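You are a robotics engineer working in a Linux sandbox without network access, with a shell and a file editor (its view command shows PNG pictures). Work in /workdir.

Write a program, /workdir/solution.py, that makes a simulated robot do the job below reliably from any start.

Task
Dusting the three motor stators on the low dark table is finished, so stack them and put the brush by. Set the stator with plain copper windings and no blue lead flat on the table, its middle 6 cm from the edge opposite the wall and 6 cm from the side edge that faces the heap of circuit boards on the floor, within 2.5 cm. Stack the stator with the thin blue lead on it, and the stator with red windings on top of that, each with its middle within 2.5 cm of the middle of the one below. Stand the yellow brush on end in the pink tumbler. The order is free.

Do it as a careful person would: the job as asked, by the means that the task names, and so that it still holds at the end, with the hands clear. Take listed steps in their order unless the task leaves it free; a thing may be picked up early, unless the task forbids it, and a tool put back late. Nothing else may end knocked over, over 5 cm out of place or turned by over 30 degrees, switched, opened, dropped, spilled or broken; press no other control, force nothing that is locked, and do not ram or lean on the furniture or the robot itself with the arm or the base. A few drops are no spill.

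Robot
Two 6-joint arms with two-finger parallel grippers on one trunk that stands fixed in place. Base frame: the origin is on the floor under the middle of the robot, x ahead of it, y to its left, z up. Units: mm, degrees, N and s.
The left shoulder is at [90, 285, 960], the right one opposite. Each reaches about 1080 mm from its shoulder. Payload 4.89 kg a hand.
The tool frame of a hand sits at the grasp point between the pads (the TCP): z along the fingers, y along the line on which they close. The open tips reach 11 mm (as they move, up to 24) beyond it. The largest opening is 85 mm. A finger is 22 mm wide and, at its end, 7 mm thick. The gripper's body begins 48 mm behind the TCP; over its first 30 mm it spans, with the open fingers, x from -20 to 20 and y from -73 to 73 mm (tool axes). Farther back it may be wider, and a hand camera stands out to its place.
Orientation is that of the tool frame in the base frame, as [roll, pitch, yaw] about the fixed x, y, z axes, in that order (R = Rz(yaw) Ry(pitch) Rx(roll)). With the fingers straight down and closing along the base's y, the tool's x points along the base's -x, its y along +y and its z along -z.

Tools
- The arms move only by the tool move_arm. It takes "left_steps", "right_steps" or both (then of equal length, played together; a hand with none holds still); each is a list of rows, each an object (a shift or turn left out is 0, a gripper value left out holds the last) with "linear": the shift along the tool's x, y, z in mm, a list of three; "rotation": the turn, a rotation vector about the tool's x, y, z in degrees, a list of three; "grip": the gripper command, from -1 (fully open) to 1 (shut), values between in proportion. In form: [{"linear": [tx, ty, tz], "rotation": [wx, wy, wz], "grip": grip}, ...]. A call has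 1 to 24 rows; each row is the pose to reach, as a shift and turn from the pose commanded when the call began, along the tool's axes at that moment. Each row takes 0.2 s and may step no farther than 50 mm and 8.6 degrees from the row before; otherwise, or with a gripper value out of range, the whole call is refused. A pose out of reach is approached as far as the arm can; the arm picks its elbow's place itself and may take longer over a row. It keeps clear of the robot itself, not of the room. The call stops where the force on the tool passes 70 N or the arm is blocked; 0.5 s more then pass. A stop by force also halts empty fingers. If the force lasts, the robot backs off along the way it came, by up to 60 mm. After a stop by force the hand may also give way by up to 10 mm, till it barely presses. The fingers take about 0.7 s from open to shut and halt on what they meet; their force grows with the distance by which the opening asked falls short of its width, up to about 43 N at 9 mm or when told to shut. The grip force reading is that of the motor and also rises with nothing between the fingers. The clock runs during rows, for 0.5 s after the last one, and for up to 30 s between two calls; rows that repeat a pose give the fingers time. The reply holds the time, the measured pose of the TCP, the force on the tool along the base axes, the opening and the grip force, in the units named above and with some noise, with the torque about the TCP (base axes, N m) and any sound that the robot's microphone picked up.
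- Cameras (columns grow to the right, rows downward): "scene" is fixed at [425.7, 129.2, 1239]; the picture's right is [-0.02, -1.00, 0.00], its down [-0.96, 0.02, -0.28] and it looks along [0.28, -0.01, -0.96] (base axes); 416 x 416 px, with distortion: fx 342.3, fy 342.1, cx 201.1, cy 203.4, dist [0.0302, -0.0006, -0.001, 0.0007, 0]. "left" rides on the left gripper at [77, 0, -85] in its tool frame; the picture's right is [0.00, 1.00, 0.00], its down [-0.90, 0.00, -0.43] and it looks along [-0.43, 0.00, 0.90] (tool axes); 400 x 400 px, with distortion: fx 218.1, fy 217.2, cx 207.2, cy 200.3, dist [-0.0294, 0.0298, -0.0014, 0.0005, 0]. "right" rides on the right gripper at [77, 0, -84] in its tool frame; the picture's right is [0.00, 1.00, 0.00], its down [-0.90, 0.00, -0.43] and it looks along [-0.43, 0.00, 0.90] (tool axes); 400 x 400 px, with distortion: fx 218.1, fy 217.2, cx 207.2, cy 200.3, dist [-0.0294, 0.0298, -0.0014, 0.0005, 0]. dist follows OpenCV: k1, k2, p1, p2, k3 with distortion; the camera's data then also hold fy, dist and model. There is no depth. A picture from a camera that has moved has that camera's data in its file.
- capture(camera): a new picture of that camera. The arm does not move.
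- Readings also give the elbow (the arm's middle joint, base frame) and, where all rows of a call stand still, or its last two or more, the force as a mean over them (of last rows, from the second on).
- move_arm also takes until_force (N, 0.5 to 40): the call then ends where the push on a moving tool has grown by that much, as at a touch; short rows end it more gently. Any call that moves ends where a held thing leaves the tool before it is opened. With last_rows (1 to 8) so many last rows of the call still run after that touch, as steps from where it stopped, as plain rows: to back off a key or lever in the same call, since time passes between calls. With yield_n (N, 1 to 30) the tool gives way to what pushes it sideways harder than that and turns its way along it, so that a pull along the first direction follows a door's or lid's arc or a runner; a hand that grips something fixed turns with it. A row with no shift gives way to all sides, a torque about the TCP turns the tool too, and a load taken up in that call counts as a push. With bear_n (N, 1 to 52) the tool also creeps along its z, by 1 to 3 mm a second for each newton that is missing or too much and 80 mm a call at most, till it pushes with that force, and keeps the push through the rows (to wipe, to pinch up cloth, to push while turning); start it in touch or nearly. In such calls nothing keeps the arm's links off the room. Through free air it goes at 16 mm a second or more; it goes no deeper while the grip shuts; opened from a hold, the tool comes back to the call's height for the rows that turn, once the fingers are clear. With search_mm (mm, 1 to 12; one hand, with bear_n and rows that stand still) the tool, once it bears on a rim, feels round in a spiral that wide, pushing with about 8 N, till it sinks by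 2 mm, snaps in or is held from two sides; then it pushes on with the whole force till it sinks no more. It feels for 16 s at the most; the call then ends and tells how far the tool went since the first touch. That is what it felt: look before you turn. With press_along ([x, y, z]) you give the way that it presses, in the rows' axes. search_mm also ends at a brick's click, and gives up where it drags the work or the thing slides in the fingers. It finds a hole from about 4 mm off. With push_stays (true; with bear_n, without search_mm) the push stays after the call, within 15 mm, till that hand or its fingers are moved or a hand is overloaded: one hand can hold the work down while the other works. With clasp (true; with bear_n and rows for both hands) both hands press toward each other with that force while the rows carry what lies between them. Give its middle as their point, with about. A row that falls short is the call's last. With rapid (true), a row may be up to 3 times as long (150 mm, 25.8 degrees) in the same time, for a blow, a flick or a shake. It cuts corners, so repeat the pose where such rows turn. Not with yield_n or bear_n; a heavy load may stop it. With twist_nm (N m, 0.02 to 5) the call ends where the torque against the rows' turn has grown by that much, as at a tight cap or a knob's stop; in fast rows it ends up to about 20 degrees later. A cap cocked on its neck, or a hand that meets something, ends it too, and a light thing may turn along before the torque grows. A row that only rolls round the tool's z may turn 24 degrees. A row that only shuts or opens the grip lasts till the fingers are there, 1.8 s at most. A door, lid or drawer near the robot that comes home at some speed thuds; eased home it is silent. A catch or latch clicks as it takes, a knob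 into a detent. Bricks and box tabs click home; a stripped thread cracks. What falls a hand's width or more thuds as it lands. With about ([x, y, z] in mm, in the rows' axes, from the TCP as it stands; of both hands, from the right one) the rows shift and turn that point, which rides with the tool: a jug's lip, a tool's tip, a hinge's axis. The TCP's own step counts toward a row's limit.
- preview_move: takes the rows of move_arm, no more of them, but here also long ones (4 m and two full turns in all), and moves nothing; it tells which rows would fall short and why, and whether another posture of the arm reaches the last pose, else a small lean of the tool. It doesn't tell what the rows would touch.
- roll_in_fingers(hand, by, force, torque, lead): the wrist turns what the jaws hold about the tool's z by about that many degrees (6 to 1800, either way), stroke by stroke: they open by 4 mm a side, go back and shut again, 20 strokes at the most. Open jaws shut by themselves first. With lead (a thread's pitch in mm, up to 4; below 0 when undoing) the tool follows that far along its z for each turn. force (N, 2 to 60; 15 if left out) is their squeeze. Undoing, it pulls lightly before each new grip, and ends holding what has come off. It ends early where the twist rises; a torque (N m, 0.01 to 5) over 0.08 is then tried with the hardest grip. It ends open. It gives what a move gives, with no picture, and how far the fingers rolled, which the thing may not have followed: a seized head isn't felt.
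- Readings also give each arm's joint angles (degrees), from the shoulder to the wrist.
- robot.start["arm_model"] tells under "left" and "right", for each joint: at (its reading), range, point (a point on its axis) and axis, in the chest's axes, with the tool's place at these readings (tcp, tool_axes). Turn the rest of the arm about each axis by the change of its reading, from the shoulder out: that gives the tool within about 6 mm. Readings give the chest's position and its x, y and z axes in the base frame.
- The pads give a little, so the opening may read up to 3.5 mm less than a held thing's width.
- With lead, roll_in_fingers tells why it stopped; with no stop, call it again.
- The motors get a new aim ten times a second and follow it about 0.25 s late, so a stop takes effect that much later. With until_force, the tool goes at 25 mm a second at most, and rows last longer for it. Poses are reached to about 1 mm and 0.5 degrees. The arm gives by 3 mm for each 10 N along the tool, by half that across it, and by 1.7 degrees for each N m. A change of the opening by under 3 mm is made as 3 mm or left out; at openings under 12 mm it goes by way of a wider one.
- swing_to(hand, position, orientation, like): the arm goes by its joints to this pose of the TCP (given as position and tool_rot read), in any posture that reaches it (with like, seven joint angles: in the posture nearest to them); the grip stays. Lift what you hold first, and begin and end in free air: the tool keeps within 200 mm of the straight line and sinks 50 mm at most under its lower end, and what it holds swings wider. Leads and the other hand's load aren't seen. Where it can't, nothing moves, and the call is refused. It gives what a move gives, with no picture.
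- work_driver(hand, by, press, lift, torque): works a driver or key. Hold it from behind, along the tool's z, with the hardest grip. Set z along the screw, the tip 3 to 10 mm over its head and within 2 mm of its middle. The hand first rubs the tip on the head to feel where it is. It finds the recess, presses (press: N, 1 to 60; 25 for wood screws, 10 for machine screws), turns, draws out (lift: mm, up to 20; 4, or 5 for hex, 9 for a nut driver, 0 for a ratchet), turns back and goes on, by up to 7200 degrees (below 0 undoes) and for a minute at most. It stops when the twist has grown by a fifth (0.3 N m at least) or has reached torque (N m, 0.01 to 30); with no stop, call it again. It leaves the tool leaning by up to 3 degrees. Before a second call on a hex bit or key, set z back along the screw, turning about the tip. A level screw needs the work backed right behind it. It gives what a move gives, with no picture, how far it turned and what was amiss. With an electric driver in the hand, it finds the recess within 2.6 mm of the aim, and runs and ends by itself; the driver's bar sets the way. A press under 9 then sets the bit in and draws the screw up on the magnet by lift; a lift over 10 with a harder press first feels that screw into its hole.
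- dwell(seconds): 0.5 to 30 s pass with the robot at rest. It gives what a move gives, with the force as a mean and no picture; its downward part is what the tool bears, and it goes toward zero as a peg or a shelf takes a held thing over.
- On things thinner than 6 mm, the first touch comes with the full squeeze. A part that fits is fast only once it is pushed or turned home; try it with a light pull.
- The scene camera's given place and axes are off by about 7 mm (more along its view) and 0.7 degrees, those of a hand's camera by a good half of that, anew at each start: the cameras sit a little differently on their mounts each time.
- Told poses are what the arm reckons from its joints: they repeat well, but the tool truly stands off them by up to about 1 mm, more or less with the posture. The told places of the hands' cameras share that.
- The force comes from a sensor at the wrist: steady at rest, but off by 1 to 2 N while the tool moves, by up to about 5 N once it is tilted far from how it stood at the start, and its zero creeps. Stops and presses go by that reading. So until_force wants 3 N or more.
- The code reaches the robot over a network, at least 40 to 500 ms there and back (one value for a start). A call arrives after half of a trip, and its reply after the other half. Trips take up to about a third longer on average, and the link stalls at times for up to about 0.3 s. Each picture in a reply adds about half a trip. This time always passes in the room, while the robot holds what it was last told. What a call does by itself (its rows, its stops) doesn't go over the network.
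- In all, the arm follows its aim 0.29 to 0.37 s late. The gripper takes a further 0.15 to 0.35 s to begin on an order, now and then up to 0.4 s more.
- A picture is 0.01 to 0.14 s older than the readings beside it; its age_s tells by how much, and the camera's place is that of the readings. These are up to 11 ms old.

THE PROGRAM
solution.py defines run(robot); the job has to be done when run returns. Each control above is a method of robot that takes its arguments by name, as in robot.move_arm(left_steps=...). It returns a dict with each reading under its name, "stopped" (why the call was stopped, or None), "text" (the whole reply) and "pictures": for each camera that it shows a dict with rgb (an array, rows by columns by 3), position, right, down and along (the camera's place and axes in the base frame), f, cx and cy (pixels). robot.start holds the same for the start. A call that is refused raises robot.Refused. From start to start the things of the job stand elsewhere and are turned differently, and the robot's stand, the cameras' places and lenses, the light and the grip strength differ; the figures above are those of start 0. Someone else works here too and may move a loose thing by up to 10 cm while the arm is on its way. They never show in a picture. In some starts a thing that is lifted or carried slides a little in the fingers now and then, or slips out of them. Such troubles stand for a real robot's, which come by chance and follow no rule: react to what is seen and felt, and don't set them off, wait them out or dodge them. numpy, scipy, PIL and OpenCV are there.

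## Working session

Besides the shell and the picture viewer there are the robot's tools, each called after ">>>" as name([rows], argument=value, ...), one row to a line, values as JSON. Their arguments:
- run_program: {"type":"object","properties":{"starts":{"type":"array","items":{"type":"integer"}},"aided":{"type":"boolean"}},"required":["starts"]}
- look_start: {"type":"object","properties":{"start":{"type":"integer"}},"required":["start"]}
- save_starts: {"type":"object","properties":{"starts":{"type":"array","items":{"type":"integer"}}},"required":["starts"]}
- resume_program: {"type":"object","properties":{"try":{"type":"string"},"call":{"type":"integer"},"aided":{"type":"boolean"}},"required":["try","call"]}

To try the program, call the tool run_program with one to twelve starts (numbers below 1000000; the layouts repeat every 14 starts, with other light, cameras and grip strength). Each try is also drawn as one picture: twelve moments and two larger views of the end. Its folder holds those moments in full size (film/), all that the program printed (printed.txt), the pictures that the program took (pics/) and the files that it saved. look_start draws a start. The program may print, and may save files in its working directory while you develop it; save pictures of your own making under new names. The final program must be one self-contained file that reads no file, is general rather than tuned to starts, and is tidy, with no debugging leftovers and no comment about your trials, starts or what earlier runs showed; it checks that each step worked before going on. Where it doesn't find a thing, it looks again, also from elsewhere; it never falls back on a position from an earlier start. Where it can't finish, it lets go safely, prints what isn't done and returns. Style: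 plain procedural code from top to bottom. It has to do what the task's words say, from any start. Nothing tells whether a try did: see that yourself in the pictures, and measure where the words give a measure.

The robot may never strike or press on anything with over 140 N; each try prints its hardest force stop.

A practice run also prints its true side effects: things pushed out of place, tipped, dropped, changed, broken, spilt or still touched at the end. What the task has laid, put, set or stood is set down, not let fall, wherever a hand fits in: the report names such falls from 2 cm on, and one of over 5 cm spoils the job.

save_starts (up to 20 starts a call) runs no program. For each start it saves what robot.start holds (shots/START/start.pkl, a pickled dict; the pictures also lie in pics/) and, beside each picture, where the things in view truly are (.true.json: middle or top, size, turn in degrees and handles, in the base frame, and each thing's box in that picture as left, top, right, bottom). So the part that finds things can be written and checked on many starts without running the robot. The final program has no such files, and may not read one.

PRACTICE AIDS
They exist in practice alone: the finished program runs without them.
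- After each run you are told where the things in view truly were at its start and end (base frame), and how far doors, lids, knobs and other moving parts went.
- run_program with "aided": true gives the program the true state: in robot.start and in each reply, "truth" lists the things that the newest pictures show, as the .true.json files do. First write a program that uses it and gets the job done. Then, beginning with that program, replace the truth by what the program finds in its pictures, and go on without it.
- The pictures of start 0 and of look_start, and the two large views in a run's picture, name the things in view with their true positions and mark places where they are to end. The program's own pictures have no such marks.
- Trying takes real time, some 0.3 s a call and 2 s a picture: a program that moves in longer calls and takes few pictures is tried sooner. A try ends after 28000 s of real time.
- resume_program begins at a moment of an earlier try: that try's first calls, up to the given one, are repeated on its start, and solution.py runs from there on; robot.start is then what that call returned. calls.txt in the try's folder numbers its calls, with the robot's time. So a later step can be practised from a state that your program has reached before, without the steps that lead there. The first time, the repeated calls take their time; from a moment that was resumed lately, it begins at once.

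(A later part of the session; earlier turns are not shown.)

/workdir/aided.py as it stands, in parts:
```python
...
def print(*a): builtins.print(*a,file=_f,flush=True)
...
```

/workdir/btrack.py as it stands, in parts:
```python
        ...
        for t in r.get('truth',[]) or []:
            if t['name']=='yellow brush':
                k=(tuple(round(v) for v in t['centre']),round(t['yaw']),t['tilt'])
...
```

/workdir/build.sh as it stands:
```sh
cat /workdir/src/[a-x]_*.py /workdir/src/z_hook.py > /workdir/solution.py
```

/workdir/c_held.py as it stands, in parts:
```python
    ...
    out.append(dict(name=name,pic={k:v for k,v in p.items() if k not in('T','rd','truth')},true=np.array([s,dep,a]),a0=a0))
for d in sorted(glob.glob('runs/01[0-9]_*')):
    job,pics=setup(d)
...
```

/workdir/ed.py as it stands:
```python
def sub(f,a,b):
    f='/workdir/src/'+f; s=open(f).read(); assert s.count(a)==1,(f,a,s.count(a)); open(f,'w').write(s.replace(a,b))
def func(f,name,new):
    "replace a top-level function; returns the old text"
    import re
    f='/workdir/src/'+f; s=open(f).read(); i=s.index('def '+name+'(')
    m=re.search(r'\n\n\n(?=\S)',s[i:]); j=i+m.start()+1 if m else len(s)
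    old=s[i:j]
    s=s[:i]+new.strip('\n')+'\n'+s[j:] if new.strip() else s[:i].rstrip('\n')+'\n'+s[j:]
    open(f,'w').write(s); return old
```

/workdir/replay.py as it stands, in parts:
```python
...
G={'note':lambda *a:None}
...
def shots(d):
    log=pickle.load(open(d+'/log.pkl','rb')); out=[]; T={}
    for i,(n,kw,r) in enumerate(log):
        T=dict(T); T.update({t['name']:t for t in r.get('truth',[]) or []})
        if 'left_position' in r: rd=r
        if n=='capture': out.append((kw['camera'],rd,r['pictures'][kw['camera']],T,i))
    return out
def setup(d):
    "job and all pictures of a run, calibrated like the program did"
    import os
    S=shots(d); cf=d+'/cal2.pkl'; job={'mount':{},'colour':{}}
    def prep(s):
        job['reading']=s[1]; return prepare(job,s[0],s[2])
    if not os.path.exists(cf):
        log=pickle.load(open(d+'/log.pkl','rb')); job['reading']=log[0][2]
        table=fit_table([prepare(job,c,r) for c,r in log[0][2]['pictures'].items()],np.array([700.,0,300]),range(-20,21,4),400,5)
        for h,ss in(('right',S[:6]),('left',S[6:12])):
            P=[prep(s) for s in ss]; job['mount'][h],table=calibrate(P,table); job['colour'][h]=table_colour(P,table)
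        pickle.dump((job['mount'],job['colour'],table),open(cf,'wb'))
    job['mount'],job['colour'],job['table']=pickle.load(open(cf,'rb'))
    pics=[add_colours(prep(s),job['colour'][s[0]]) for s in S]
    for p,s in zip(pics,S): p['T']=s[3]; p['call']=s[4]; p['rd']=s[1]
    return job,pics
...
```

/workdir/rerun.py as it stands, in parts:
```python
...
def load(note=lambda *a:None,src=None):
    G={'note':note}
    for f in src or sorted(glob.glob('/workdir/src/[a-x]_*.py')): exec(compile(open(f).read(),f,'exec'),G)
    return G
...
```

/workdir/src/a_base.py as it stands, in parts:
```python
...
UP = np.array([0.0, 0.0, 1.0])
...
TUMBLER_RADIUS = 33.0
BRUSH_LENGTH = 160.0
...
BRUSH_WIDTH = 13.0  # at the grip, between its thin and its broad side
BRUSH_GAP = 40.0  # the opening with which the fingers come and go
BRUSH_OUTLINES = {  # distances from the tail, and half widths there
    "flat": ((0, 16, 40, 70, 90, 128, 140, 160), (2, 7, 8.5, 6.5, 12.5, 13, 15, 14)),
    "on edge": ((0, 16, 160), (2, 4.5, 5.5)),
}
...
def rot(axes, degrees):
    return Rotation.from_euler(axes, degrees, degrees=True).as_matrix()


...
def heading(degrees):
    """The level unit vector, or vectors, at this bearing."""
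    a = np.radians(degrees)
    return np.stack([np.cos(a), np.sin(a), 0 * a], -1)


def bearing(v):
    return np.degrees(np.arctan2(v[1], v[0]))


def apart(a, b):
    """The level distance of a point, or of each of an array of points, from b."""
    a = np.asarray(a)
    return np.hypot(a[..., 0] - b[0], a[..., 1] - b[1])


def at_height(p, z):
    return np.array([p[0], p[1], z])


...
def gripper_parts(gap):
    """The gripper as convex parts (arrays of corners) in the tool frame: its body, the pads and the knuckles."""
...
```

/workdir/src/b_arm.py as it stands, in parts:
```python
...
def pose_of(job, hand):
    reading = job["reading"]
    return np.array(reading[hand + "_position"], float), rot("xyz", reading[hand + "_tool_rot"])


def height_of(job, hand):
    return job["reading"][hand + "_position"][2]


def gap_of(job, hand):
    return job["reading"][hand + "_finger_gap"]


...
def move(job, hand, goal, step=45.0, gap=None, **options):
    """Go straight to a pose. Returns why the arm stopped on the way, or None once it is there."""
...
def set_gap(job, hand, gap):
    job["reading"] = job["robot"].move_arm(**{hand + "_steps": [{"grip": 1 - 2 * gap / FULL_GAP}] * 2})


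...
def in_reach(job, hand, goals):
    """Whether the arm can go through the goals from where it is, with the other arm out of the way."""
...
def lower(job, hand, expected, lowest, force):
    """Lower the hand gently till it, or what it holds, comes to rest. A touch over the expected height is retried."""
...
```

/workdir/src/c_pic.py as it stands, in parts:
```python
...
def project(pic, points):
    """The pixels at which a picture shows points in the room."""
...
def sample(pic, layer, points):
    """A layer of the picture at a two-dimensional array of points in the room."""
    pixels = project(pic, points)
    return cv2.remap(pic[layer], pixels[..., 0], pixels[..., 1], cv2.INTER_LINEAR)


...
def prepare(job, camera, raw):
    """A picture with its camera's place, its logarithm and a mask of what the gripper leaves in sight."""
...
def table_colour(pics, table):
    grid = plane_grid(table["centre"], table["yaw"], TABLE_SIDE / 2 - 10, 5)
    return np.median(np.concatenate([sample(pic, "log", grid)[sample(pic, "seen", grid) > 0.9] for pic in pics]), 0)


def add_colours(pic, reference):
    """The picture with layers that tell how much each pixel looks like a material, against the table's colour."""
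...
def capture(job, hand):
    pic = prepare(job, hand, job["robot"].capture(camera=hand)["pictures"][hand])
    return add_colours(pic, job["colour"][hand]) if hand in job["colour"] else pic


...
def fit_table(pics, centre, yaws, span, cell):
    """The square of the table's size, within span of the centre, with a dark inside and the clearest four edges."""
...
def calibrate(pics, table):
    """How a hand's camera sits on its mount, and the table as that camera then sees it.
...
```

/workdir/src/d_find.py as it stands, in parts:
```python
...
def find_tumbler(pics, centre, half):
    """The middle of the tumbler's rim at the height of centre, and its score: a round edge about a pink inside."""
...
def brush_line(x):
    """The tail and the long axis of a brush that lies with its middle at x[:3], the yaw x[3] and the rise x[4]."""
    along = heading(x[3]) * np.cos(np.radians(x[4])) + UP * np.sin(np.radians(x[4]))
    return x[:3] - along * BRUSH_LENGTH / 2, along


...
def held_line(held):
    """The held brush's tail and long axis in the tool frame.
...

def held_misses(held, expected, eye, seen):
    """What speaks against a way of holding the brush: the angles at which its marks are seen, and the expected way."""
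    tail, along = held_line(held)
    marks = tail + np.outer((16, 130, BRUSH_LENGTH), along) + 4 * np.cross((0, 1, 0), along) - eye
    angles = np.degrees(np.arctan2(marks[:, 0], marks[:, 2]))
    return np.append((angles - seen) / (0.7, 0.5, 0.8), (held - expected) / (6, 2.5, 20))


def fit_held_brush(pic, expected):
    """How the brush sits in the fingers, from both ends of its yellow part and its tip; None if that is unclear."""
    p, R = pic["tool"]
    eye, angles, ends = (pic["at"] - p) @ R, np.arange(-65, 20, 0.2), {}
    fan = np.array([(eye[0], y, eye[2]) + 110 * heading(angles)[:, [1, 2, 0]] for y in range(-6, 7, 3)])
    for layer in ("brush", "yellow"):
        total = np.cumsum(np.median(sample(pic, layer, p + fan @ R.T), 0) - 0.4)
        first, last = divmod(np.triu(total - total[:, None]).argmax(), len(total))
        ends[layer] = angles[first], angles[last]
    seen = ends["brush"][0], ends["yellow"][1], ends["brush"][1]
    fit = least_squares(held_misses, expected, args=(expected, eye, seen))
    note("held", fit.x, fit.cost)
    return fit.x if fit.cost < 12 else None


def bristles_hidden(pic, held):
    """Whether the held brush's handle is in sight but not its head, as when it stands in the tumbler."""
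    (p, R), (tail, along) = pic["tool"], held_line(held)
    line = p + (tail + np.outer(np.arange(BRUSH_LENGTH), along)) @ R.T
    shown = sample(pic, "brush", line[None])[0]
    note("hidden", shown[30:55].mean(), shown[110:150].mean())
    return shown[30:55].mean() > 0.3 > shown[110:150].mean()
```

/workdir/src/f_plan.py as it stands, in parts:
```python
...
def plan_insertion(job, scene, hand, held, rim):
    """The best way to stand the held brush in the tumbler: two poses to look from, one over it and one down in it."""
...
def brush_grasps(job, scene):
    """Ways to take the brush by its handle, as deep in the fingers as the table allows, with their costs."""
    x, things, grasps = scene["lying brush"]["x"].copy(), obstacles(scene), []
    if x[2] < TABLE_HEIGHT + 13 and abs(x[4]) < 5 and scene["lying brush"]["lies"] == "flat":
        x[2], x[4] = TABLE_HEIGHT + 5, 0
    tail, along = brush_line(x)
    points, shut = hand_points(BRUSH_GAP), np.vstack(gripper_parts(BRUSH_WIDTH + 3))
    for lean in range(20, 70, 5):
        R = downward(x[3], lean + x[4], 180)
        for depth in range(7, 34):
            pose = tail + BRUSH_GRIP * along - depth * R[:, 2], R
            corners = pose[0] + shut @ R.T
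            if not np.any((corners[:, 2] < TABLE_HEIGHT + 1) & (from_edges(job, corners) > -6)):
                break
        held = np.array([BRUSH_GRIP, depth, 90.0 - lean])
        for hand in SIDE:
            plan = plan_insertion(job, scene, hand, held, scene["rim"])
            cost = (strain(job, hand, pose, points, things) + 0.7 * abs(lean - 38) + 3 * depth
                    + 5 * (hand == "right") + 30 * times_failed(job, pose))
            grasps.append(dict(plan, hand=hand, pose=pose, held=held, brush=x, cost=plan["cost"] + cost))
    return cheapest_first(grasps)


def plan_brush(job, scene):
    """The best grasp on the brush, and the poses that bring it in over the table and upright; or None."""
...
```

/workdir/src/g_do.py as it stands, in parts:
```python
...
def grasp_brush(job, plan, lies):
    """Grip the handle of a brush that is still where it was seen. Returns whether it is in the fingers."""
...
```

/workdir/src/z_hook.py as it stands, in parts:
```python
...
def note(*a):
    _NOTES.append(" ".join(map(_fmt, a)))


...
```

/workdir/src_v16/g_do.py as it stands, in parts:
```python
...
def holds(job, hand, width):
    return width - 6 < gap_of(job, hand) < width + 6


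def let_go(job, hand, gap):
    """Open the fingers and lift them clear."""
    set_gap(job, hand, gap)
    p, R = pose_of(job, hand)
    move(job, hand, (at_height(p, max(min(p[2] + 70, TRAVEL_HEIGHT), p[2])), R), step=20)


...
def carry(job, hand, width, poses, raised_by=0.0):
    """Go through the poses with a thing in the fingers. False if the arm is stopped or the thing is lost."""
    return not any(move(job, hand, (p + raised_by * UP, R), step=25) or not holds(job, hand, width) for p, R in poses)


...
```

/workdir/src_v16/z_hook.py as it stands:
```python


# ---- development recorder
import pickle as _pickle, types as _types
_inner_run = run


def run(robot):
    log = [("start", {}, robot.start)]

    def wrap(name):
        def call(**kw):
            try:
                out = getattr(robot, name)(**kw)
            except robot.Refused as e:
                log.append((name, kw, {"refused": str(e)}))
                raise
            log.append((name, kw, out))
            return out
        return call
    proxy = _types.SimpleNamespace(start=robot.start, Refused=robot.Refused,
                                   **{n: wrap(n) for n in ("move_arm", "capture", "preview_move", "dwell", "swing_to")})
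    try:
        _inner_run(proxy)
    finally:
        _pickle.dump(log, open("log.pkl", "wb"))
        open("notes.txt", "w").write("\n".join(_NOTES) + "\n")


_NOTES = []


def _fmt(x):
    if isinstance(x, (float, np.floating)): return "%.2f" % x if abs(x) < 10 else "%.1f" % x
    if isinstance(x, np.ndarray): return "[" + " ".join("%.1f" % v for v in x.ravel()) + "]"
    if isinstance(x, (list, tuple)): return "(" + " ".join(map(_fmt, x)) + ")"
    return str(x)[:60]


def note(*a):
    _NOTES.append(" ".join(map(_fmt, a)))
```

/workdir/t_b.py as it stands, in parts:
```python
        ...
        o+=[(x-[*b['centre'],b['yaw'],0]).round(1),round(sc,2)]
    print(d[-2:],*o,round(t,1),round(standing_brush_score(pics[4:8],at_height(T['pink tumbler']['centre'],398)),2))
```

View /tmp/v.png

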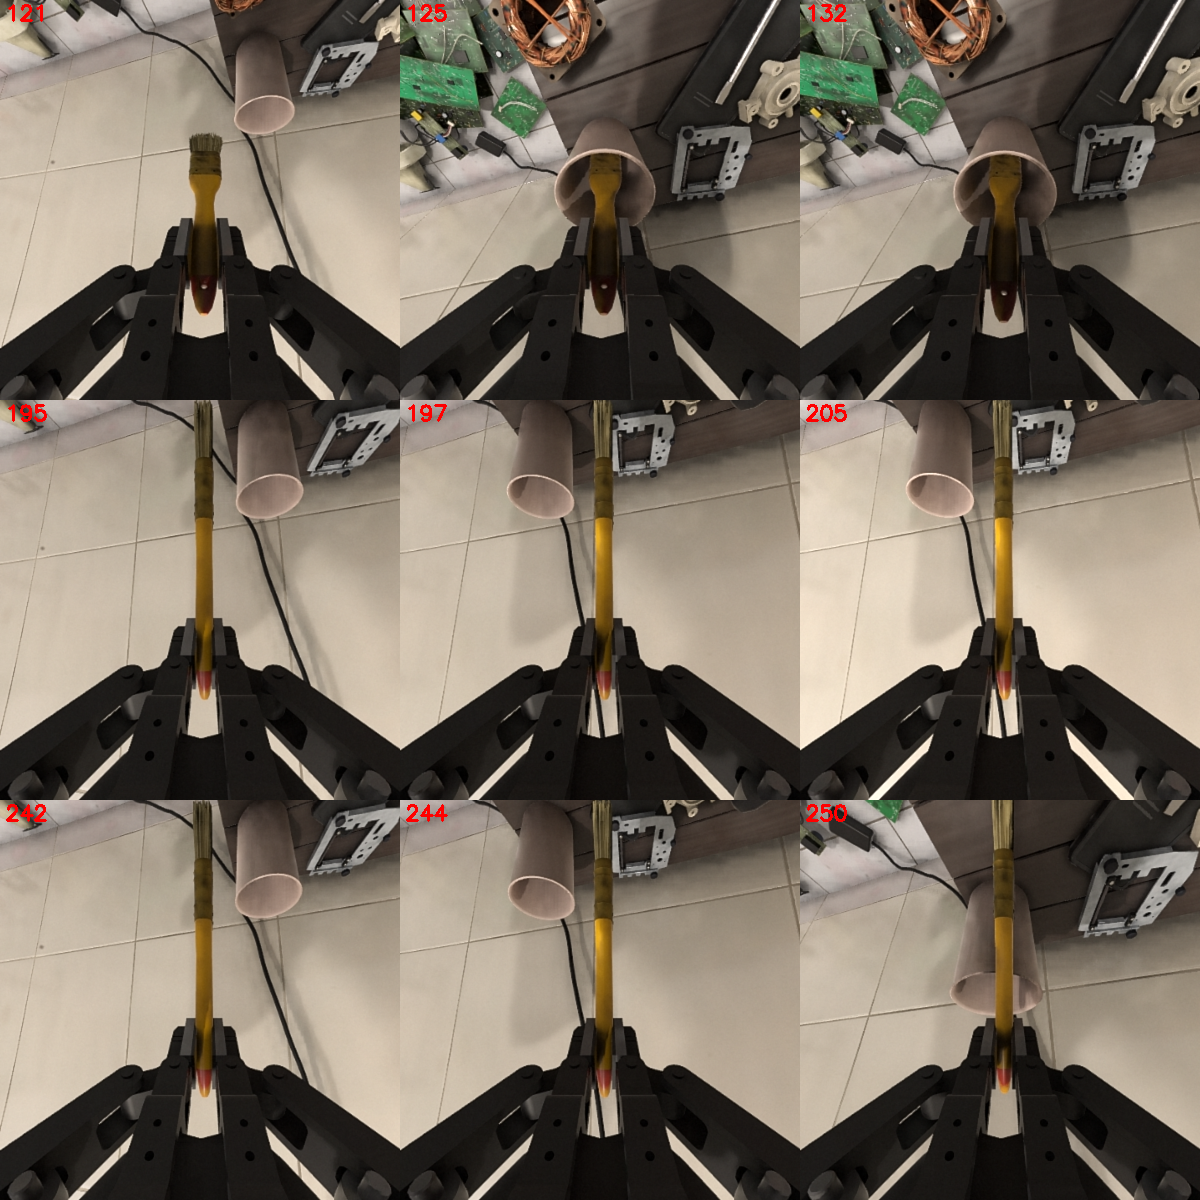

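```bash
cd /workdir && cat > heldset.py <<'E'
import sys,os
from replay import *
out=[]
for d in sorted(glob.glob('runs/01[0-9]_*'))[int(sys.argv[1])::2]:
    if not os.path.exists(d+'/log.pkl'): continue
    try:
        log=pickle.load(open(d+'/log.pkl','rb'))
        if len(log[0])!=3 or len(log)<50: continue
        job={'mount':{},'colour':{}}
        S=shots(d)
        if not any(s[1][s[0]+'_finger_gap']<30 for s in S): continue
        if not os.path.exists(d+'/cal2.pkl') and d.endswith('018_start0'):
            job['reading']=log[0][2]
            table=fit_table([prepare(job,c,r) for c,r in log[0][2]['pictures'].items()],np.array([700.,0,300]),range(-20,21,4),400,5)
            for h,ss in(('right',S[12:18]),('left',S[18:24])):
                P=[]
                for s in ss: job['reading']=s[1]; P.append(prepare(job,s[0],s[2]))
                job['mount'][h],table=calibrate(P,table); job['colour'][h]=table_colour(P,table)
            pickle.dump((job['mount'],job['colour'],table),open(d+'/cal2.pkl','wb'))
        if d.endswith('018_start2'): continue
        if not os.path.exists(d+'/cal2.pkl'): setup(d)
        job['mount'],job['colour'],job['table']=pickle.load(open(d+'/cal2.pkl','rb'))
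        for s in S:
            if s[1][s[0]+'_finger_gap']<30:
                job['reading']=s[1]; p=prepare(job,s[0],s[2]); p.pop('log'); p['seen']=np.uint8(p['seen'])
                out.append(dict(run=d[5:],call=s[4],pic=p,colour=job['colour'][s[0]],gap=s[1][s[0]+'_finger_gap'],T={k:s[3].get(k) for k in('yellow brush','pink tumbler')}))
    except Exception as e: print(d,repr(e))
pickle.dump(out,open('/tmp/held%s.pkl'%sys.argv[1],'wb')); print(len(out))
E
export OMP_NUM_THREADS=1; (timeout 570 python3 heldset.py 0 > /tmp/a.txt 2>&1) & timeout 570 python3 heldset.py 1 > /tmp/b.txt 2>&1; wait; cat /tmp/a.txt /tmp/b.txt
```

```text
52
104
```

```bash
cd /workdir && cat > heldtest.py <<'E'
import sys
from replay import *
D=[x for k in '01' for x in pickle.load(open('/tmp/held%s.pkl'%k,'rb'))]
for x in D:
    p=x['pic']; p['log']=np.log(p['rgb'].astype(np.float32)+8); p['seen']=np.float32(p['seen']); x['pic']=add_colours(p,x['colour'])
    b=x['T']['yellow brush']; x['true']=None
    if b:
        c=(np.array(b['centre'])-p['tool'][0])@p['tool'][1]
        x['true']=np.array([80-np.hypot(c[0],c[2]-7),7,np.degrees(np.arctan2(c[0],c[2]-7))]); x['y']=c[1]
    x['down']=p['tool'][0][2]<480
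if __name__=='__main__':
    N=[]; G['note']=lambda *a:N.append(a)
    for x in D:
        if x['down'] or x['true'] is None: continue
        e=np.array([32,7,60. if x['gap']<13 else 50])
        f=G['fit_held_brush'](x['pic'],e); h,c=N[-1][1:3]
        bad=f is None or abs(h[2]-x['true'][2])>4 or abs(h[0]-x['true'][0])>6
        if bad or len(sys.argv)>1: print(x['run'],x['call'],'gap',x['gap'],'true',np.round(x['true']),'y %.0f'%x['y'],'fit',np.round(h),'cost %.1f'%c,'ACCEPTED WRONG' if bad and f is not None else '')
    print(len(N))
E
python3 heldtest.py
```

```text
014_start2 64 gap 15.6 true [18.  7. 37.] y 2 fit [21.  8. 48.] cost 1.9 ACCEPTED WRONG
015_start1 90 gap 15.6 true [18.  7. 39.] y 1 fit [20.  8. 47.] cost 2.3 ACCEPTED WRONG
015_start5 64 gap 15.2 true [16.  7. 40.] y -0 fit [19.  9. 49.] cost 2.7 ACCEPTED WRONG
015_start0 64 gap 15.1 true [16.  7. 38.] y -2 fit [20.  8. 48.] cost 2.3 ACCEPTED WRONG
015_start3 69 gap 14.7 true [19.  7. 39.] y 4 fit [22.  8. 48.] cost 2.1 ACCEPTED WRONG
015_start9 82 gap 16.5 true [19.  7. 39.] y 2 fit [22.  8. 46.] cost 1.6 ACCEPTED WRONG
018_start0 121 gap 16.5 true [32.  7. 13.] y 0 fit [35.  7. 17.] cost 1.6 ACCEPTED WRONG
018_start0 128 gap 16.5 true [31.  7. 13.] y 0 fit [34.  7. 18.] cost 1.3 ACCEPTED WRONG
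018_start0 135 gap 16.5 true [35.  7. 12.] y -0 fit [36.  6. 17.] cost 1.8 ACCEPTED WRONG
018_start0 142 gap 15.9 true [35.  7. 13.] y 0 fit [37.  6. 18.] cost 1.6 ACCEPTED WRONG
018_start0 149 gap 15.9 true [35.  7. 12.] y -0 fit [37.  6. 18.] cost 1.8 ACCEPTED WRONG
018_start0 156 gap 15.9 true [35.  7. 12.] y 0 fit [37.  6. 18.] cost 1.7 ACCEPTED WRONG
018_start0 195 gap 9.7 true [29.  7. 62.] y 1 fit [37.  9. 29.] cost 225.2 
018_start0 197 gap 9.7 true [29.  7. 63.] y 0 fit [37.  6.  1.] cost 641.3 
018_start0 199 gap 9.7 true [30.  7. 62.] y 0 fit [38.  8. 17.] cost 294.3 
018_start0 201 gap 9.7 true [30.  7. 62.] y 0 fit [34.  8. 18.] cost 203.7 
018_start0 203 gap 9.7 true [29.  7. 62.] y -0 fit [41.  5. -2.] cost 389.6 
018_start0 205 gap 9.7 true [30.  7. 62.] y 1 fit [31.  8. 46.] cost 2.0 ACCEPTED WRONG
018_start0 242 gap 9.7 true [29.  7. 60.] y 0 fit [37.  8. 16.] cost 317.1 
018_start0 244 gap 9.7 true [29.  7. 60.] y 1 fit [30.  8. 46.] cost 5.5 ACCEPTED WRONG
018_start0 253 gap 9.7 true [30.  7. 66.] y 0 fit [13. 10. 57.] cost 10.0 ACCEPTED WRONG
018_start0 255 gap 9.7 true [30.  7. 66.] y 1 fit [ 52.  16. 103.] cost 19.9 
018_start0 257 gap 9.7 true [30.  7. 65.] y 0 fit [38. 11. 33.] cost 453.8 
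018_start0 259 gap 9.7 true [29.  7. 65.] y 0 fit [40.  6.  1.] cost 781.8 
018_start0 292 gap 9.7 true [30.  7. 56.] y 0 fit [ 44.   4. -12.] cost 98.2 
018_start0 294 gap 9.7 true [31.  7. 57.] y 0 fit [ -1.  -5. -67.] cost 795.5 
018_start0 296 gap 9.7 true [30.  7. 57.] y 0 fit [41.  5. -5.] cost 53.3 
018_start0 298 gap 9.7 true [30.  7. 56.] y -0 fit [ 24.   9. -20.] cost 142.7 
018_start0 300 gap 9.7 true [30.  7. 57.] y -0 fit [ 46.   2. -19.] cost 56.5 
018_start0 302 gap 9.7 true [30.  7. 58.] y -0 fit [ 33.   7. -40.] cost 166.4 
018_start0 335 gap 9.7 true [30.  7. 56.] y 1 fit [42.  6.  2.] cost 889.8 
018_start0 337 gap 9.7 true [30.  7. 57.] y 1 fit [37.  9. 26.] cost 311.0 
018_start0 339 gap 9.7 true [30.  7. 57.] y 0 fit [41.  5. -1.] cost 769.5 
018_start0 341 gap 9.7 true [30.  7. 58.] y 1 fit [ 32.   7. -35.] cost 315.1 
018_start0 343 gap 9.7 true [30.  7. 57.] y 1 fit [43.  4. -7.] cost 456.0 
018_start0 345 gap 9.7 true [30.  7. 58.] y -0 fit [23.  9.  1.] cost 890.4 
102
```

```bash
cd /workdir && python3 - <<'E'
from heldtest import *
sel=[x for x in D if x['run']=='018_start0' and x['call'] in(195,205,294,121)]+[x for x in D if x['gap']<13 and x['run'][:3]!='018' and not x['down']][:3]
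ims=[]
for x in sel:
    p=x['pic']; print(x['run'],x['call'],x['true'])
    P,R=p['tool']; eye=(p['at']-P)@R; angles=np.arange(-65,20,0.2)
    fan=np.array([(eye[0],y,eye[2])+110*heading(angles)[:,[1,2,0]] for y in np.arange(-15,15.1,0.5)])
    pts=P+fan@R.T
    row=[sample(p,'rgb',pts)[...,::-1]]+[np.repeat(np.uint8(255*sample(p,l,pts))[...,None],3,2) for l in('brush','yellow')]
    ims.append(np.hstack(row)); ims.append(np.full((4,ims[-1].shape[1],3),128,np.uint8))
cv2.imwrite('/tmp/v.png',cv2.resize(np.vstack(ims),None,fx=1.2,fy=2))
E
```

```text
018_start0 121 [32.19  7.   12.56]
018_start0 195 [29.02  7.   62.16]
018_start0 205 [29.99  7.   61.51]
018_start0 294 [30.53  7.   57.02]
```

View /tmp/v.png

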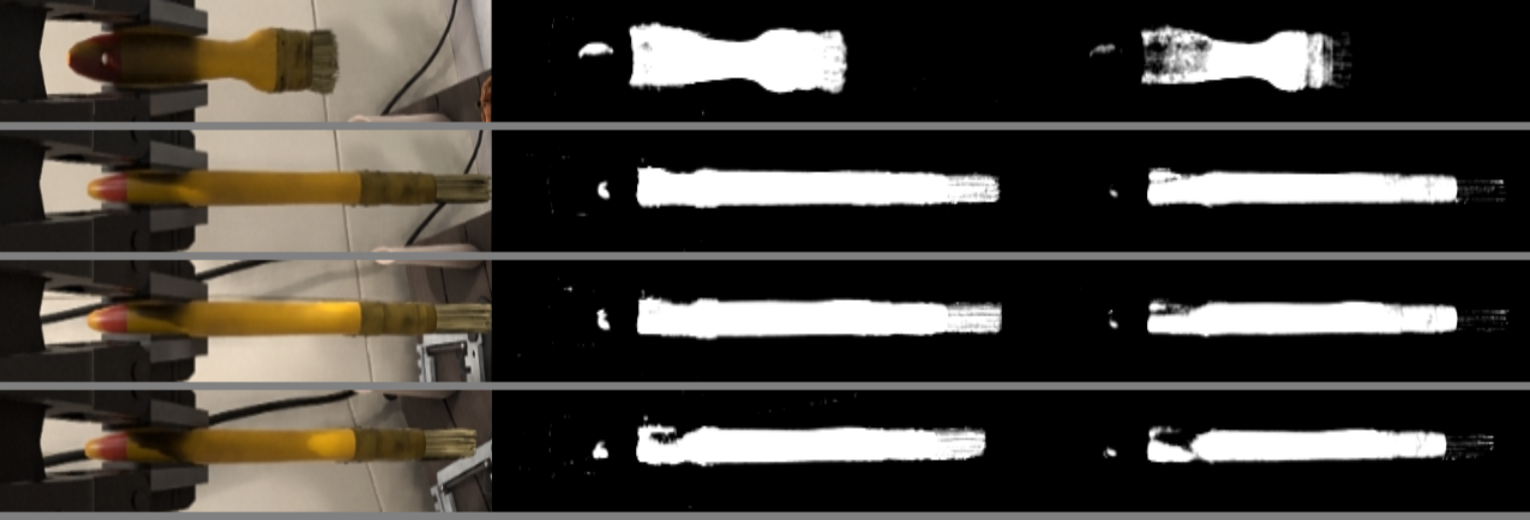

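```bash
cd /workdir && python3 - <<'E'
from ed import *
func('d_find.py','held_misses','''
def held_misses(held, expected, eye, seen, edge):
    """What speaks against a way of holding the brush: the angles at which its marks are seen, and the expected way."""
    tail, along = held_line(held)
    marks = tail + np.outer((16, 130, BRUSH_LENGTH), along) + 4 * np.cross((0, 1, 0), along) - eye
    angles = np.minimum(np.degrees(np.arctan2(marks[:, 0], marks[:, 2])), edge)
    return np.append((angles - seen) / (0.7, 0.5, 0.8), (held - expected) / (6, 2.5, 20))
''')
func('d_find.py','fit_held_brush','''
def fit_held_brush(pic, expected):
    """How the brush sits in the fingers, from both ends of its yellow part and its tip; None if that is unclear."""
    p, R = pic["tool"]
    eye, angles, ends = (pic["at"] - p) @ R, np.arange(-65, 20, 0.2), {}
    fan = [(eye[0], y, eye[2]) + 110 * heading(angles)[:, [1, 2, 0]] for y in np.linspace(-4.5, 4.5, 7)]
    fan = p + np.array(fan) @ R.T
    for layer in ("brush", "yellow"):
        total = np.cumsum(np.percentile(sample(pic, layer, fan), 65, axis=0) - 0.4)
        first, last = divmod(np.triu(total - total[:, None]).argmax(), len(total))
        ends[layer] = angles[first], angles[last]
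    seen = ends["brush"][0], ends["yellow"][1], ends["brush"][1]
    picture_edge = angles[project(pic, fan[3])[:, 1] >= 0].max()
    fit = least_squares(held_misses, expected, args=(expected, eye, seen, picture_edge))
    note("held", fit.x, fit.cost)
    return fit.x if fit.cost < 12 else None
''')
func('d_find.py','bristles_hidden','''
def goes_into_tumbler(pic, rim):
    """Whether the held brush is seen in the tumbler's mouth and ends at its near lip, instead of passing in front."""
    p, R = pic["tool"]
    middle = at_height(rim + ((p - rim) @ R[:, 1]) * R[:, 1], rim[2])
    toward_camera = heading(bearing(R[:, 1]) - 90) * np.sign(np.cross(R[:, 1], UP) @ (pic["at"] - rim))
    mouth, beyond = (sample(pic, "brush", middle + np.outer(TUMBLER_RADIUS + spots, toward_camera)[None]).mean()
                     for spots in (np.arange(-30, -5), np.arange(5, 15)))
    note("hidden", mouth, beyond)
    return mouth > 0.3 > beyond
''')
sub('f_plan.py','for lean in range(20, 70, 5):','for lean in range(30, 70, 5):')
E
python3 heldtest.py; python3 - <<'E'
from heldtest import *
N=[]; G['note']=lambda *a:N.append(a); o=[]
for x in D:
    if x['down'] and x['T']['pink tumbler']:
        rim=at_height(x['T']['pink tumbler']['centre'],398); b=x['T']['yellow brush']
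        r=[]
        for d in((0,0),(4,0),(-4,0),(0,4),(0,-4)):
            ok=G['goes_into_tumbler'](x['pic'],rim+(d[0],d[1],0)); r.append(N[-1][1:])
        r=np.array(r); o.append('%s/%d d%.0f m%.2f b%.2f'%(x['run'].replace('_start','.'),x['call'],apart(b['centre'],rim),r[:,0].min(),r[:,1].max()))
print(' | '.join(o))
E
```

```text
014_start2 64 gap 15.6 true [18.  7. 37.] y 2 fit [21.  8. 48.] cost 1.9 ACCEPTED WRONG
015_start1 90 gap 15.6 true [18.  7. 39.] y 1 fit [20.  8. 48.] cost 2.4 ACCEPTED WRONG
015_start5 64 gap 15.2 true [16.  7. 40.] y -0 fit [20.  8. 49.] cost 2.5 ACCEPTED WRONG
015_start0 64 gap 15.1 true [16.  7. 38.] y -2 fit [20.  8. 48.] cost 2.3 ACCEPTED WRONG
015_start3 69 gap 14.7 true [19.  7. 39.] y 4 fit [22.  8. 49.] cost 1.7 ACCEPTED WRONG
015_start9 82 gap 16.5 true [19.  7. 39.] y 2 fit [22.  8. 47.] cost 1.7 ACCEPTED WRONG
018_start0 121 gap 16.5 true [32.  7. 13.] y 0 fit [35.  7. 18.] cost 1.4 ACCEPTED WRONG
018_start0 128 gap 16.5 true [31.  7. 13.] y 0 fit [34.  7. 18.] cost 1.3 ACCEPTED WRONG
018_start0 135 gap 16.5 true [35.  7. 12.] y -0 fit [37.  6. 18.] cost 1.7 ACCEPTED WRONG
018_start0 142 gap 15.9 true [35.  7. 13.] y 0 fit [37.  6. 18.] cost 1.7 ACCEPTED WRONG
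018_start0 149 gap 15.9 true [35.  7. 12.] y -0 fit [37.  6. 18.] cost 1.9 ACCEPTED WRONG
018_start0 156 gap 15.9 true [35.  7. 12.] y 0 fit [37.  6. 19.] cost 1.6 ACCEPTED WRONG
018_start0 195 gap 9.7 true [29.  7. 62.] y 1 fit [30.  7. 70.] cost 0.3 ACCEPTED WRONG
018_start0 197 gap 9.7 true [29.  7. 63.] y 0 fit [30.  7. 70.] cost 0.2 ACCEPTED WRONG
018_start0 199 gap 9.7 true [30.  7. 62.] y 0 fit [30.  7. 69.] cost 0.5 ACCEPTED WRONG
018_start0 201 gap 9.7 true [30.  7. 62.] y 0 fit [29.  7. 69.] cost 0.2 ACCEPTED WRONG
018_start0 203 gap 9.7 true [29.  7. 62.] y -0 fit [30.  7. 70.] cost 0.5 ACCEPTED WRONG
018_start0 205 gap 9.7 true [30.  7. 62.] y 1 fit [29.  7. 69.] cost 0.2 ACCEPTED WRONG
018_start0 242 gap 9.7 true [29.  7. 60.] y 0 fit [29.  7. 68.] cost 0.4 ACCEPTED WRONG
018_start0 244 gap 9.7 true [29.  7. 60.] y 1 fit [28.  7. 68.] cost 0.3 ACCEPTED WRONG
018_start0 253 gap 9.7 true [30.  7. 66.] y 0 fit [28.  7. 72.] cost 0.5 ACCEPTED WRONG
018_start0 255 gap 9.7 true [30.  7. 66.] y 1 fit [28.  7. 72.] cost 0.4 ACCEPTED WRONG
018_start0 257 gap 9.7 true [30.  7. 65.] y 0 fit [28.  7. 73.] cost 0.5 ACCEPTED WRONG
018_start0 259 gap 9.7 true [29.  7. 65.] y 0 fit [28.  7. 73.] cost 0.5 ACCEPTED WRONG
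018_start0 292 gap 9.7 true [30.  7. 56.] y 0 fit [28.  7. 62.] cost 1.1 ACCEPTED WRONG
018_start0 294 gap 9.7 true [31.  7. 57.] y 0 fit [29.  7. 63.] cost 0.5 ACCEPTED WRONG
018_start0 296 gap 9.7 true [30.  7. 57.] y 0 fit [29.  7. 62.] cost 0.6 ACCEPTED WRONG
018_start0 298 gap 9.7 true [30.  7. 56.] y -0 fit [29.  7. 62.] cost 0.8 ACCEPTED WRONG
018_start0 300 gap 9.7 true [30.  7. 57.] y -0 fit [29.  7. 62.] cost 0.9 ACCEPTED WRONG
018_start0 302 gap 9.7 true [30.  7. 58.] y -0 fit [29.  7. 63.] cost 0.5 ACCEPTED WRONG
018_start0 335 gap 9.7 true [30.  7. 56.] y 1 fit [29.  7. 61.] cost 0.7 ACCEPTED WRONG
018_start0 337 gap 9.7 true [30.  7. 57.] y 1 fit [29.  7. 62.] cost 0.6 ACCEPTED WRONG
018_start0 339 gap 9.7 true [30.  7. 57.] y 0 fit [28.  7. 62.] cost 1.0 ACCEPTED WRONG
018_start0 341 gap 9.7 true [30.  7. 58.] y 1 fit [29.  7. 63.] cost 0.8 ACCEPTED WRONG
018_start0 343 gap 9.7 true [30.  7. 57.] y 1 fit [29.  7. 62.] cost 0.8 ACCEPTED WRONG
018_start0 345 gap 9.7 true [30.  7. 58.] y -0 fit [29.  7. 63.] cost 0.7 ACCEPTED WRONG
102
013.100/43 d7 m0.91 b0.00 | 013.102/43 d6 m0.89 b0.00 | 013.104/45 d3 m0.61 b0.00 | 013.106/42 d6 m0.90 b0.00 | 013.108/43 d7 m0.87 b0.00 | 013.110/42 d8 m0.84 b0.00 | 014.2/68 d7 m0.97 b0.00 | 014.5/42 d6 m0.95 b0.00 | 014.9/69 d9 m0.66 b0.00 | 015.1/94 d5 m0.90 b0.00 | 015.5/68 d7 m0.95 b0.00 | 018.1/44 d6 m0.95 b0.00 | 013.101/44 d7 m0.98 b0.00 | 013.103/42 d9 m0.95 b0.00 | 013.105/42 d4 m0.89 b0.00 | 013.107/42 d7 m0.72 b0.00 | 013.109/42 d6 m0.95 b0.00 | 013.9/42 d7 m0.82 b0.00 | 014.6/45 d3 m0.82 b0.00 | 015.0/68 d6 m1.00 b0.00 | 015.3/73 d10 m0.96 b0.00 | 015.9/86 d8 m0.76 b0.00 | 018.0/125 d9 m0.97 b0.00 | 018.0/132 d10 m0.99 b0.00 | 018.0/139 d9 m1.00 b0.00 | 018.0/146 d10 m0.97 b0.00 | 018.0/153 d9 m0.96 b0.00 | 018.0/160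 d10 m0.97 b0.00 | 018.0/250 d43 m1.00 b1.00 | 018.111/44 d5 m1.00 b0.00
```

```bash
cd /workdir && cat > heldtest2.py <<'E'
from heldtest import *
import inspect
N=[]; G['note']=lambda *a:N.append(a); E=[]
for x in D:
    if x['down'] or x['true'] is None: continue
    e=np.array([32,7,60. if x['gap']<13 else 50]); b=x['T']['yellow brush']; p,R=x['pic']['tool']
    args=(x['pic'],e,x['gap'])[:len(inspect.signature(G['fit_held_brush']).parameters)]
    f=G['fit_held_brush'](*args); h,c=N[-1][1:3]
    tail,along=G['held_line'](h); mid=p+R@(tail+80*along); tip=p+R@(tail+160*along)
    dm=(mid-b['centre'])@R
    if x['gap']<13: E.append(('edge',dm@np.cross((0,1,0),along),dm@along,0,c)); continue
    t=np.radians(b['tilt']); ax=heading(b['yaw'])*np.cos(t)-UP*np.sin(t)
    ax2=heading(b['yaw'])*abs(np.cos(t))-UP*np.sin(t)
    dt=(tip-(b['centre']+80*ax2))@R
    E.append(('flat',dm@np.cross((0,1,0),along),dm@along,dt@np.cross((0,1,0),along),c))
for k in('flat','edge'):
    a=np.array([e[1:] for e in E if e[0]==k]); print(k,len(a),'middle across, along, tip across, cost\n',np.percentile(a,[0,10,50,90,100],axis=0).T)
E
python3 heldtest2.py; python3 - <<'E'
from ed import *
func('d_find.py','held_misses','''
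def held_misses(held, expected, outline, eye, seen, edge):
    """What speaks against a way of holding the brush: the angles at which its marks are seen, and the expected way."""
    (tail, along), stations = held_line(held), (16, 130, BRUSH_LENGTH)
    marks = tail + np.outer(stations, along) + np.outer(np.interp(stations, *outline), np.cross((0, 1, 0), along)) - eye
    angles = np.minimum(np.degrees(np.arctan2(marks[:, 0], marks[:, 2])), edge)
    return np.append((angles - seen) / (0.7, 0.5, 0.8), (held - expected) / (6, 2.5, 20))
''')
sub('d_find.py','def fit_held_brush(pic, expected):','def fit_held_brush(pic, expected, gap):')
sub('d_find.py','''    fit = least_squares(held_misses, expected, args=(expected, eye, seen, picture_edge))''','''    side_view = BRUSH_OUTLINES["flat" if gap < BRUSH_WIDTH else "on edge"]
    fit = least_squares(held_misses, expected, args=(expected, side_view, eye, seen, picture_edge))''')
E
python3 heldtest2.py
```

```text
flat 78 middle across, along, tip across, cost
 [[-1.32 -0.72  0.66  4.87 10.58]
 [-2.83 -1.65 -0.18  0.63  1.2 ]
 [-5.13 -2.5   0.1   2.26  4.2 ]
 [ 0.04  0.13  0.28  1.69  2.49]]
edge 24 middle across, along, tip across, cost
 [[ 4.23  4.63  5.32  6.7   6.94]
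 [-0.34  0.34  1.14  1.99  2.41]
 [ 0.    0.    0.    0.    0.  ]
 [ 0.2   0.24  0.5   0.85  1.07]]
flat 78 middle across, along, tip across, cost
 [[-2.05 -1.42 -0.03  4.38  9.89]
 [-3.28 -1.8  -0.14  0.62  1.21]
 [-7.01 -4.29 -1.62  0.56  2.56]
 [ 0.03  0.11  0.23  1.72  2.49]]
edge 24 middle across, along, tip across, cost
 [[-1.06 -0.68 -0.25  0.51  0.81]
 [ 0.48  0.7   1.26  2.65  2.96]
 [ 0.    0.    0.    0.    0.  ]
 [ 0.14  0.17  0.27  0.43  0.48]]
```

```bash
cd /workdir && python3 - <<'E'
from ed import *
func('g_do.py','lower_brush','''
def lower_brush(job, hand, plan, rim):
    """Bring the brush over the tumbler and down to its floor. If it doesn't get there, lift it and return False."""
    p, R = plan["down"]
    lowest = rim[2] + 2 - (np.vstack(gripper_parts(BRUSH_WIDTH)) @ R[2]).min()
    if not carry(job, hand, BRUSH_WIDTH, [plan["over"]]):
        return False
    move(job, hand, (at_height(p, max(p[2] + 14, lowest)), R), step=5, until_force=3)
    lower(job, hand, p[2], max(p[2] - 12, lowest), 3)
    note("in", p, pose_of(job, hand)[0], lowest, job["reading"]["stopped"])
    if height_of(job, hand) < p[2] + 45 and goes_into_tumbler(capture(job, hand), rim):
        return True
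    move(job, hand, plan["over"], step=20)
    return False
''')
func('g_do.py','insert_brush','''
def insert_brush(job, scene, hand, held):
    """Check where the tumbler stands and how the brush sits in the fingers, then stand it on the tumbler's floor.

    Returns whether that worked, and how the brush was last seen to sit.
    """
    rim = scene["rim"]
    for attempt in range(6):
        plan = plan_insertion(job, scene, hand, held, rim)
        if plan["cost"] > 200 or not carry(job, hand, BRUSH_WIDTH, [plan["looks"][attempt % 2]]):
            break
        pic = capture(job, hand)
        fitted = fit_held_brush(pic, held, gap_of(job, hand))
        held = held if fitted is None else fitted
        seen, score = find_tumbler([pic], rim, 130)
        note("look", seen - rim, score, plan["azimuth"], plan["tilt"], plan["cost"])
        if score > 0.25 and apart(seen, rim) > 10:
            rim = seen
        elif score > 0.25 and fitted is not None:
            plan = plan_insertion(job, scene, hand, held, rim)
            if plan["cost"] < 200 and lower_brush(job, hand, plan, rim):
                return True, held
    return False, held


def lay_brush_back(job, plan, way_back, held):
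    """Lay the brush down where it was taken, making up for how far it has slid and turned in the fingers."""
    hand, (slid, _, turned) = plan["hand"], held - plan["held"]
    ways = [(p, R @ rot("y", -turned)) for p, R in way_back]
    ways = ways if in_reach(job, hand, ways) else way_back
    if carry(job, hand, BRUSH_WIDTH, ways[:-1]):
        p = plan["pose"][0] + slid * brush_line(plan["brush"])[1]
        move(job, hand, (p + 12 * UP, pose_of(job, hand)[1]), step=5, until_force=4)
        lower(job, hand, p[2], p[2], 3)
''')
func('g_do.py','stand_brush','''
def stand_brush(job, scene):
    """Stand the brush in the tumbler, or lay it back. What came of it is for the next survey to tell."""
    plan = plan_brush(job, scene)
    if not plan or not grasp_brush(job, plan, scene["lying brush"]["lies"]):
        return
    hand, held, way_back, stands = plan["hand"], plan["held"], [], False
    for way in plan["ways"]:
        if not carry(job, hand, BRUSH_WIDTH, [way]):
            break
        way_back.insert(0, way)
    else:
        stands, held = insert_brush(job, scene, hand, held)
    if stands:
        set_gap(job, hand, BRUSH_GAP)
        p, R = pose_of(job, hand)
        move(job, hand, (p - 80 * R[:, 2], R), step=20)
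        return
    if holds(job, hand, BRUSH_WIDTH):
        lay_brush_back(job, plan, way_back, held)
    let_go(job, hand, BRUSH_GAP)
''')
E
cp src/hook_plain.txt src/z_hook.py; cat >> src/z_hook.py <<'E'


_rec_run = run
def run(robot):
    g = globals()
    T = {t["name"]: t for t in robot.start["truth"]}
    cop = T["copper stator"]["centre"]
    mode = {(639, 125): "A", (639, 75): "B", (645, -7): "B", (567, -17): "B"}.get((round(cop[0]), round(cop[1])), "N")
    note("mode", mode)
    def nth(name, ns, fn, cond=lambda *a: True):
        old, c = g[name], [0]
        def new(*a, **k):
            if cond(*a):
                c[0] += 1
                if c[0] in ns:
                    note("FORCED", name, c[0]); return fn(old, *a, **k)
            return old(*a, **k)
        g[name] = new
    if mode == "A":
        nth("fit_table", [1], lambda old, *a: dict(old(*a), score=0.5))
        nth("heap_side", [1], lambda old, *a: 0)
        nth("find_lying_brush", [1], lambda old, *a: {"score": 0.0})
        nth("insert_brush", [1], lambda old, *a: (False, a[3]))
    if mode == "B":
        nth("lower_brush", range(1, 7), lambda old, *a: False)
    nth("stack_next", range(100), lambda old, *a: 1 / 0)
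    _rec_run(robot)
E
sh build.sh
```

```text
(no output)
```

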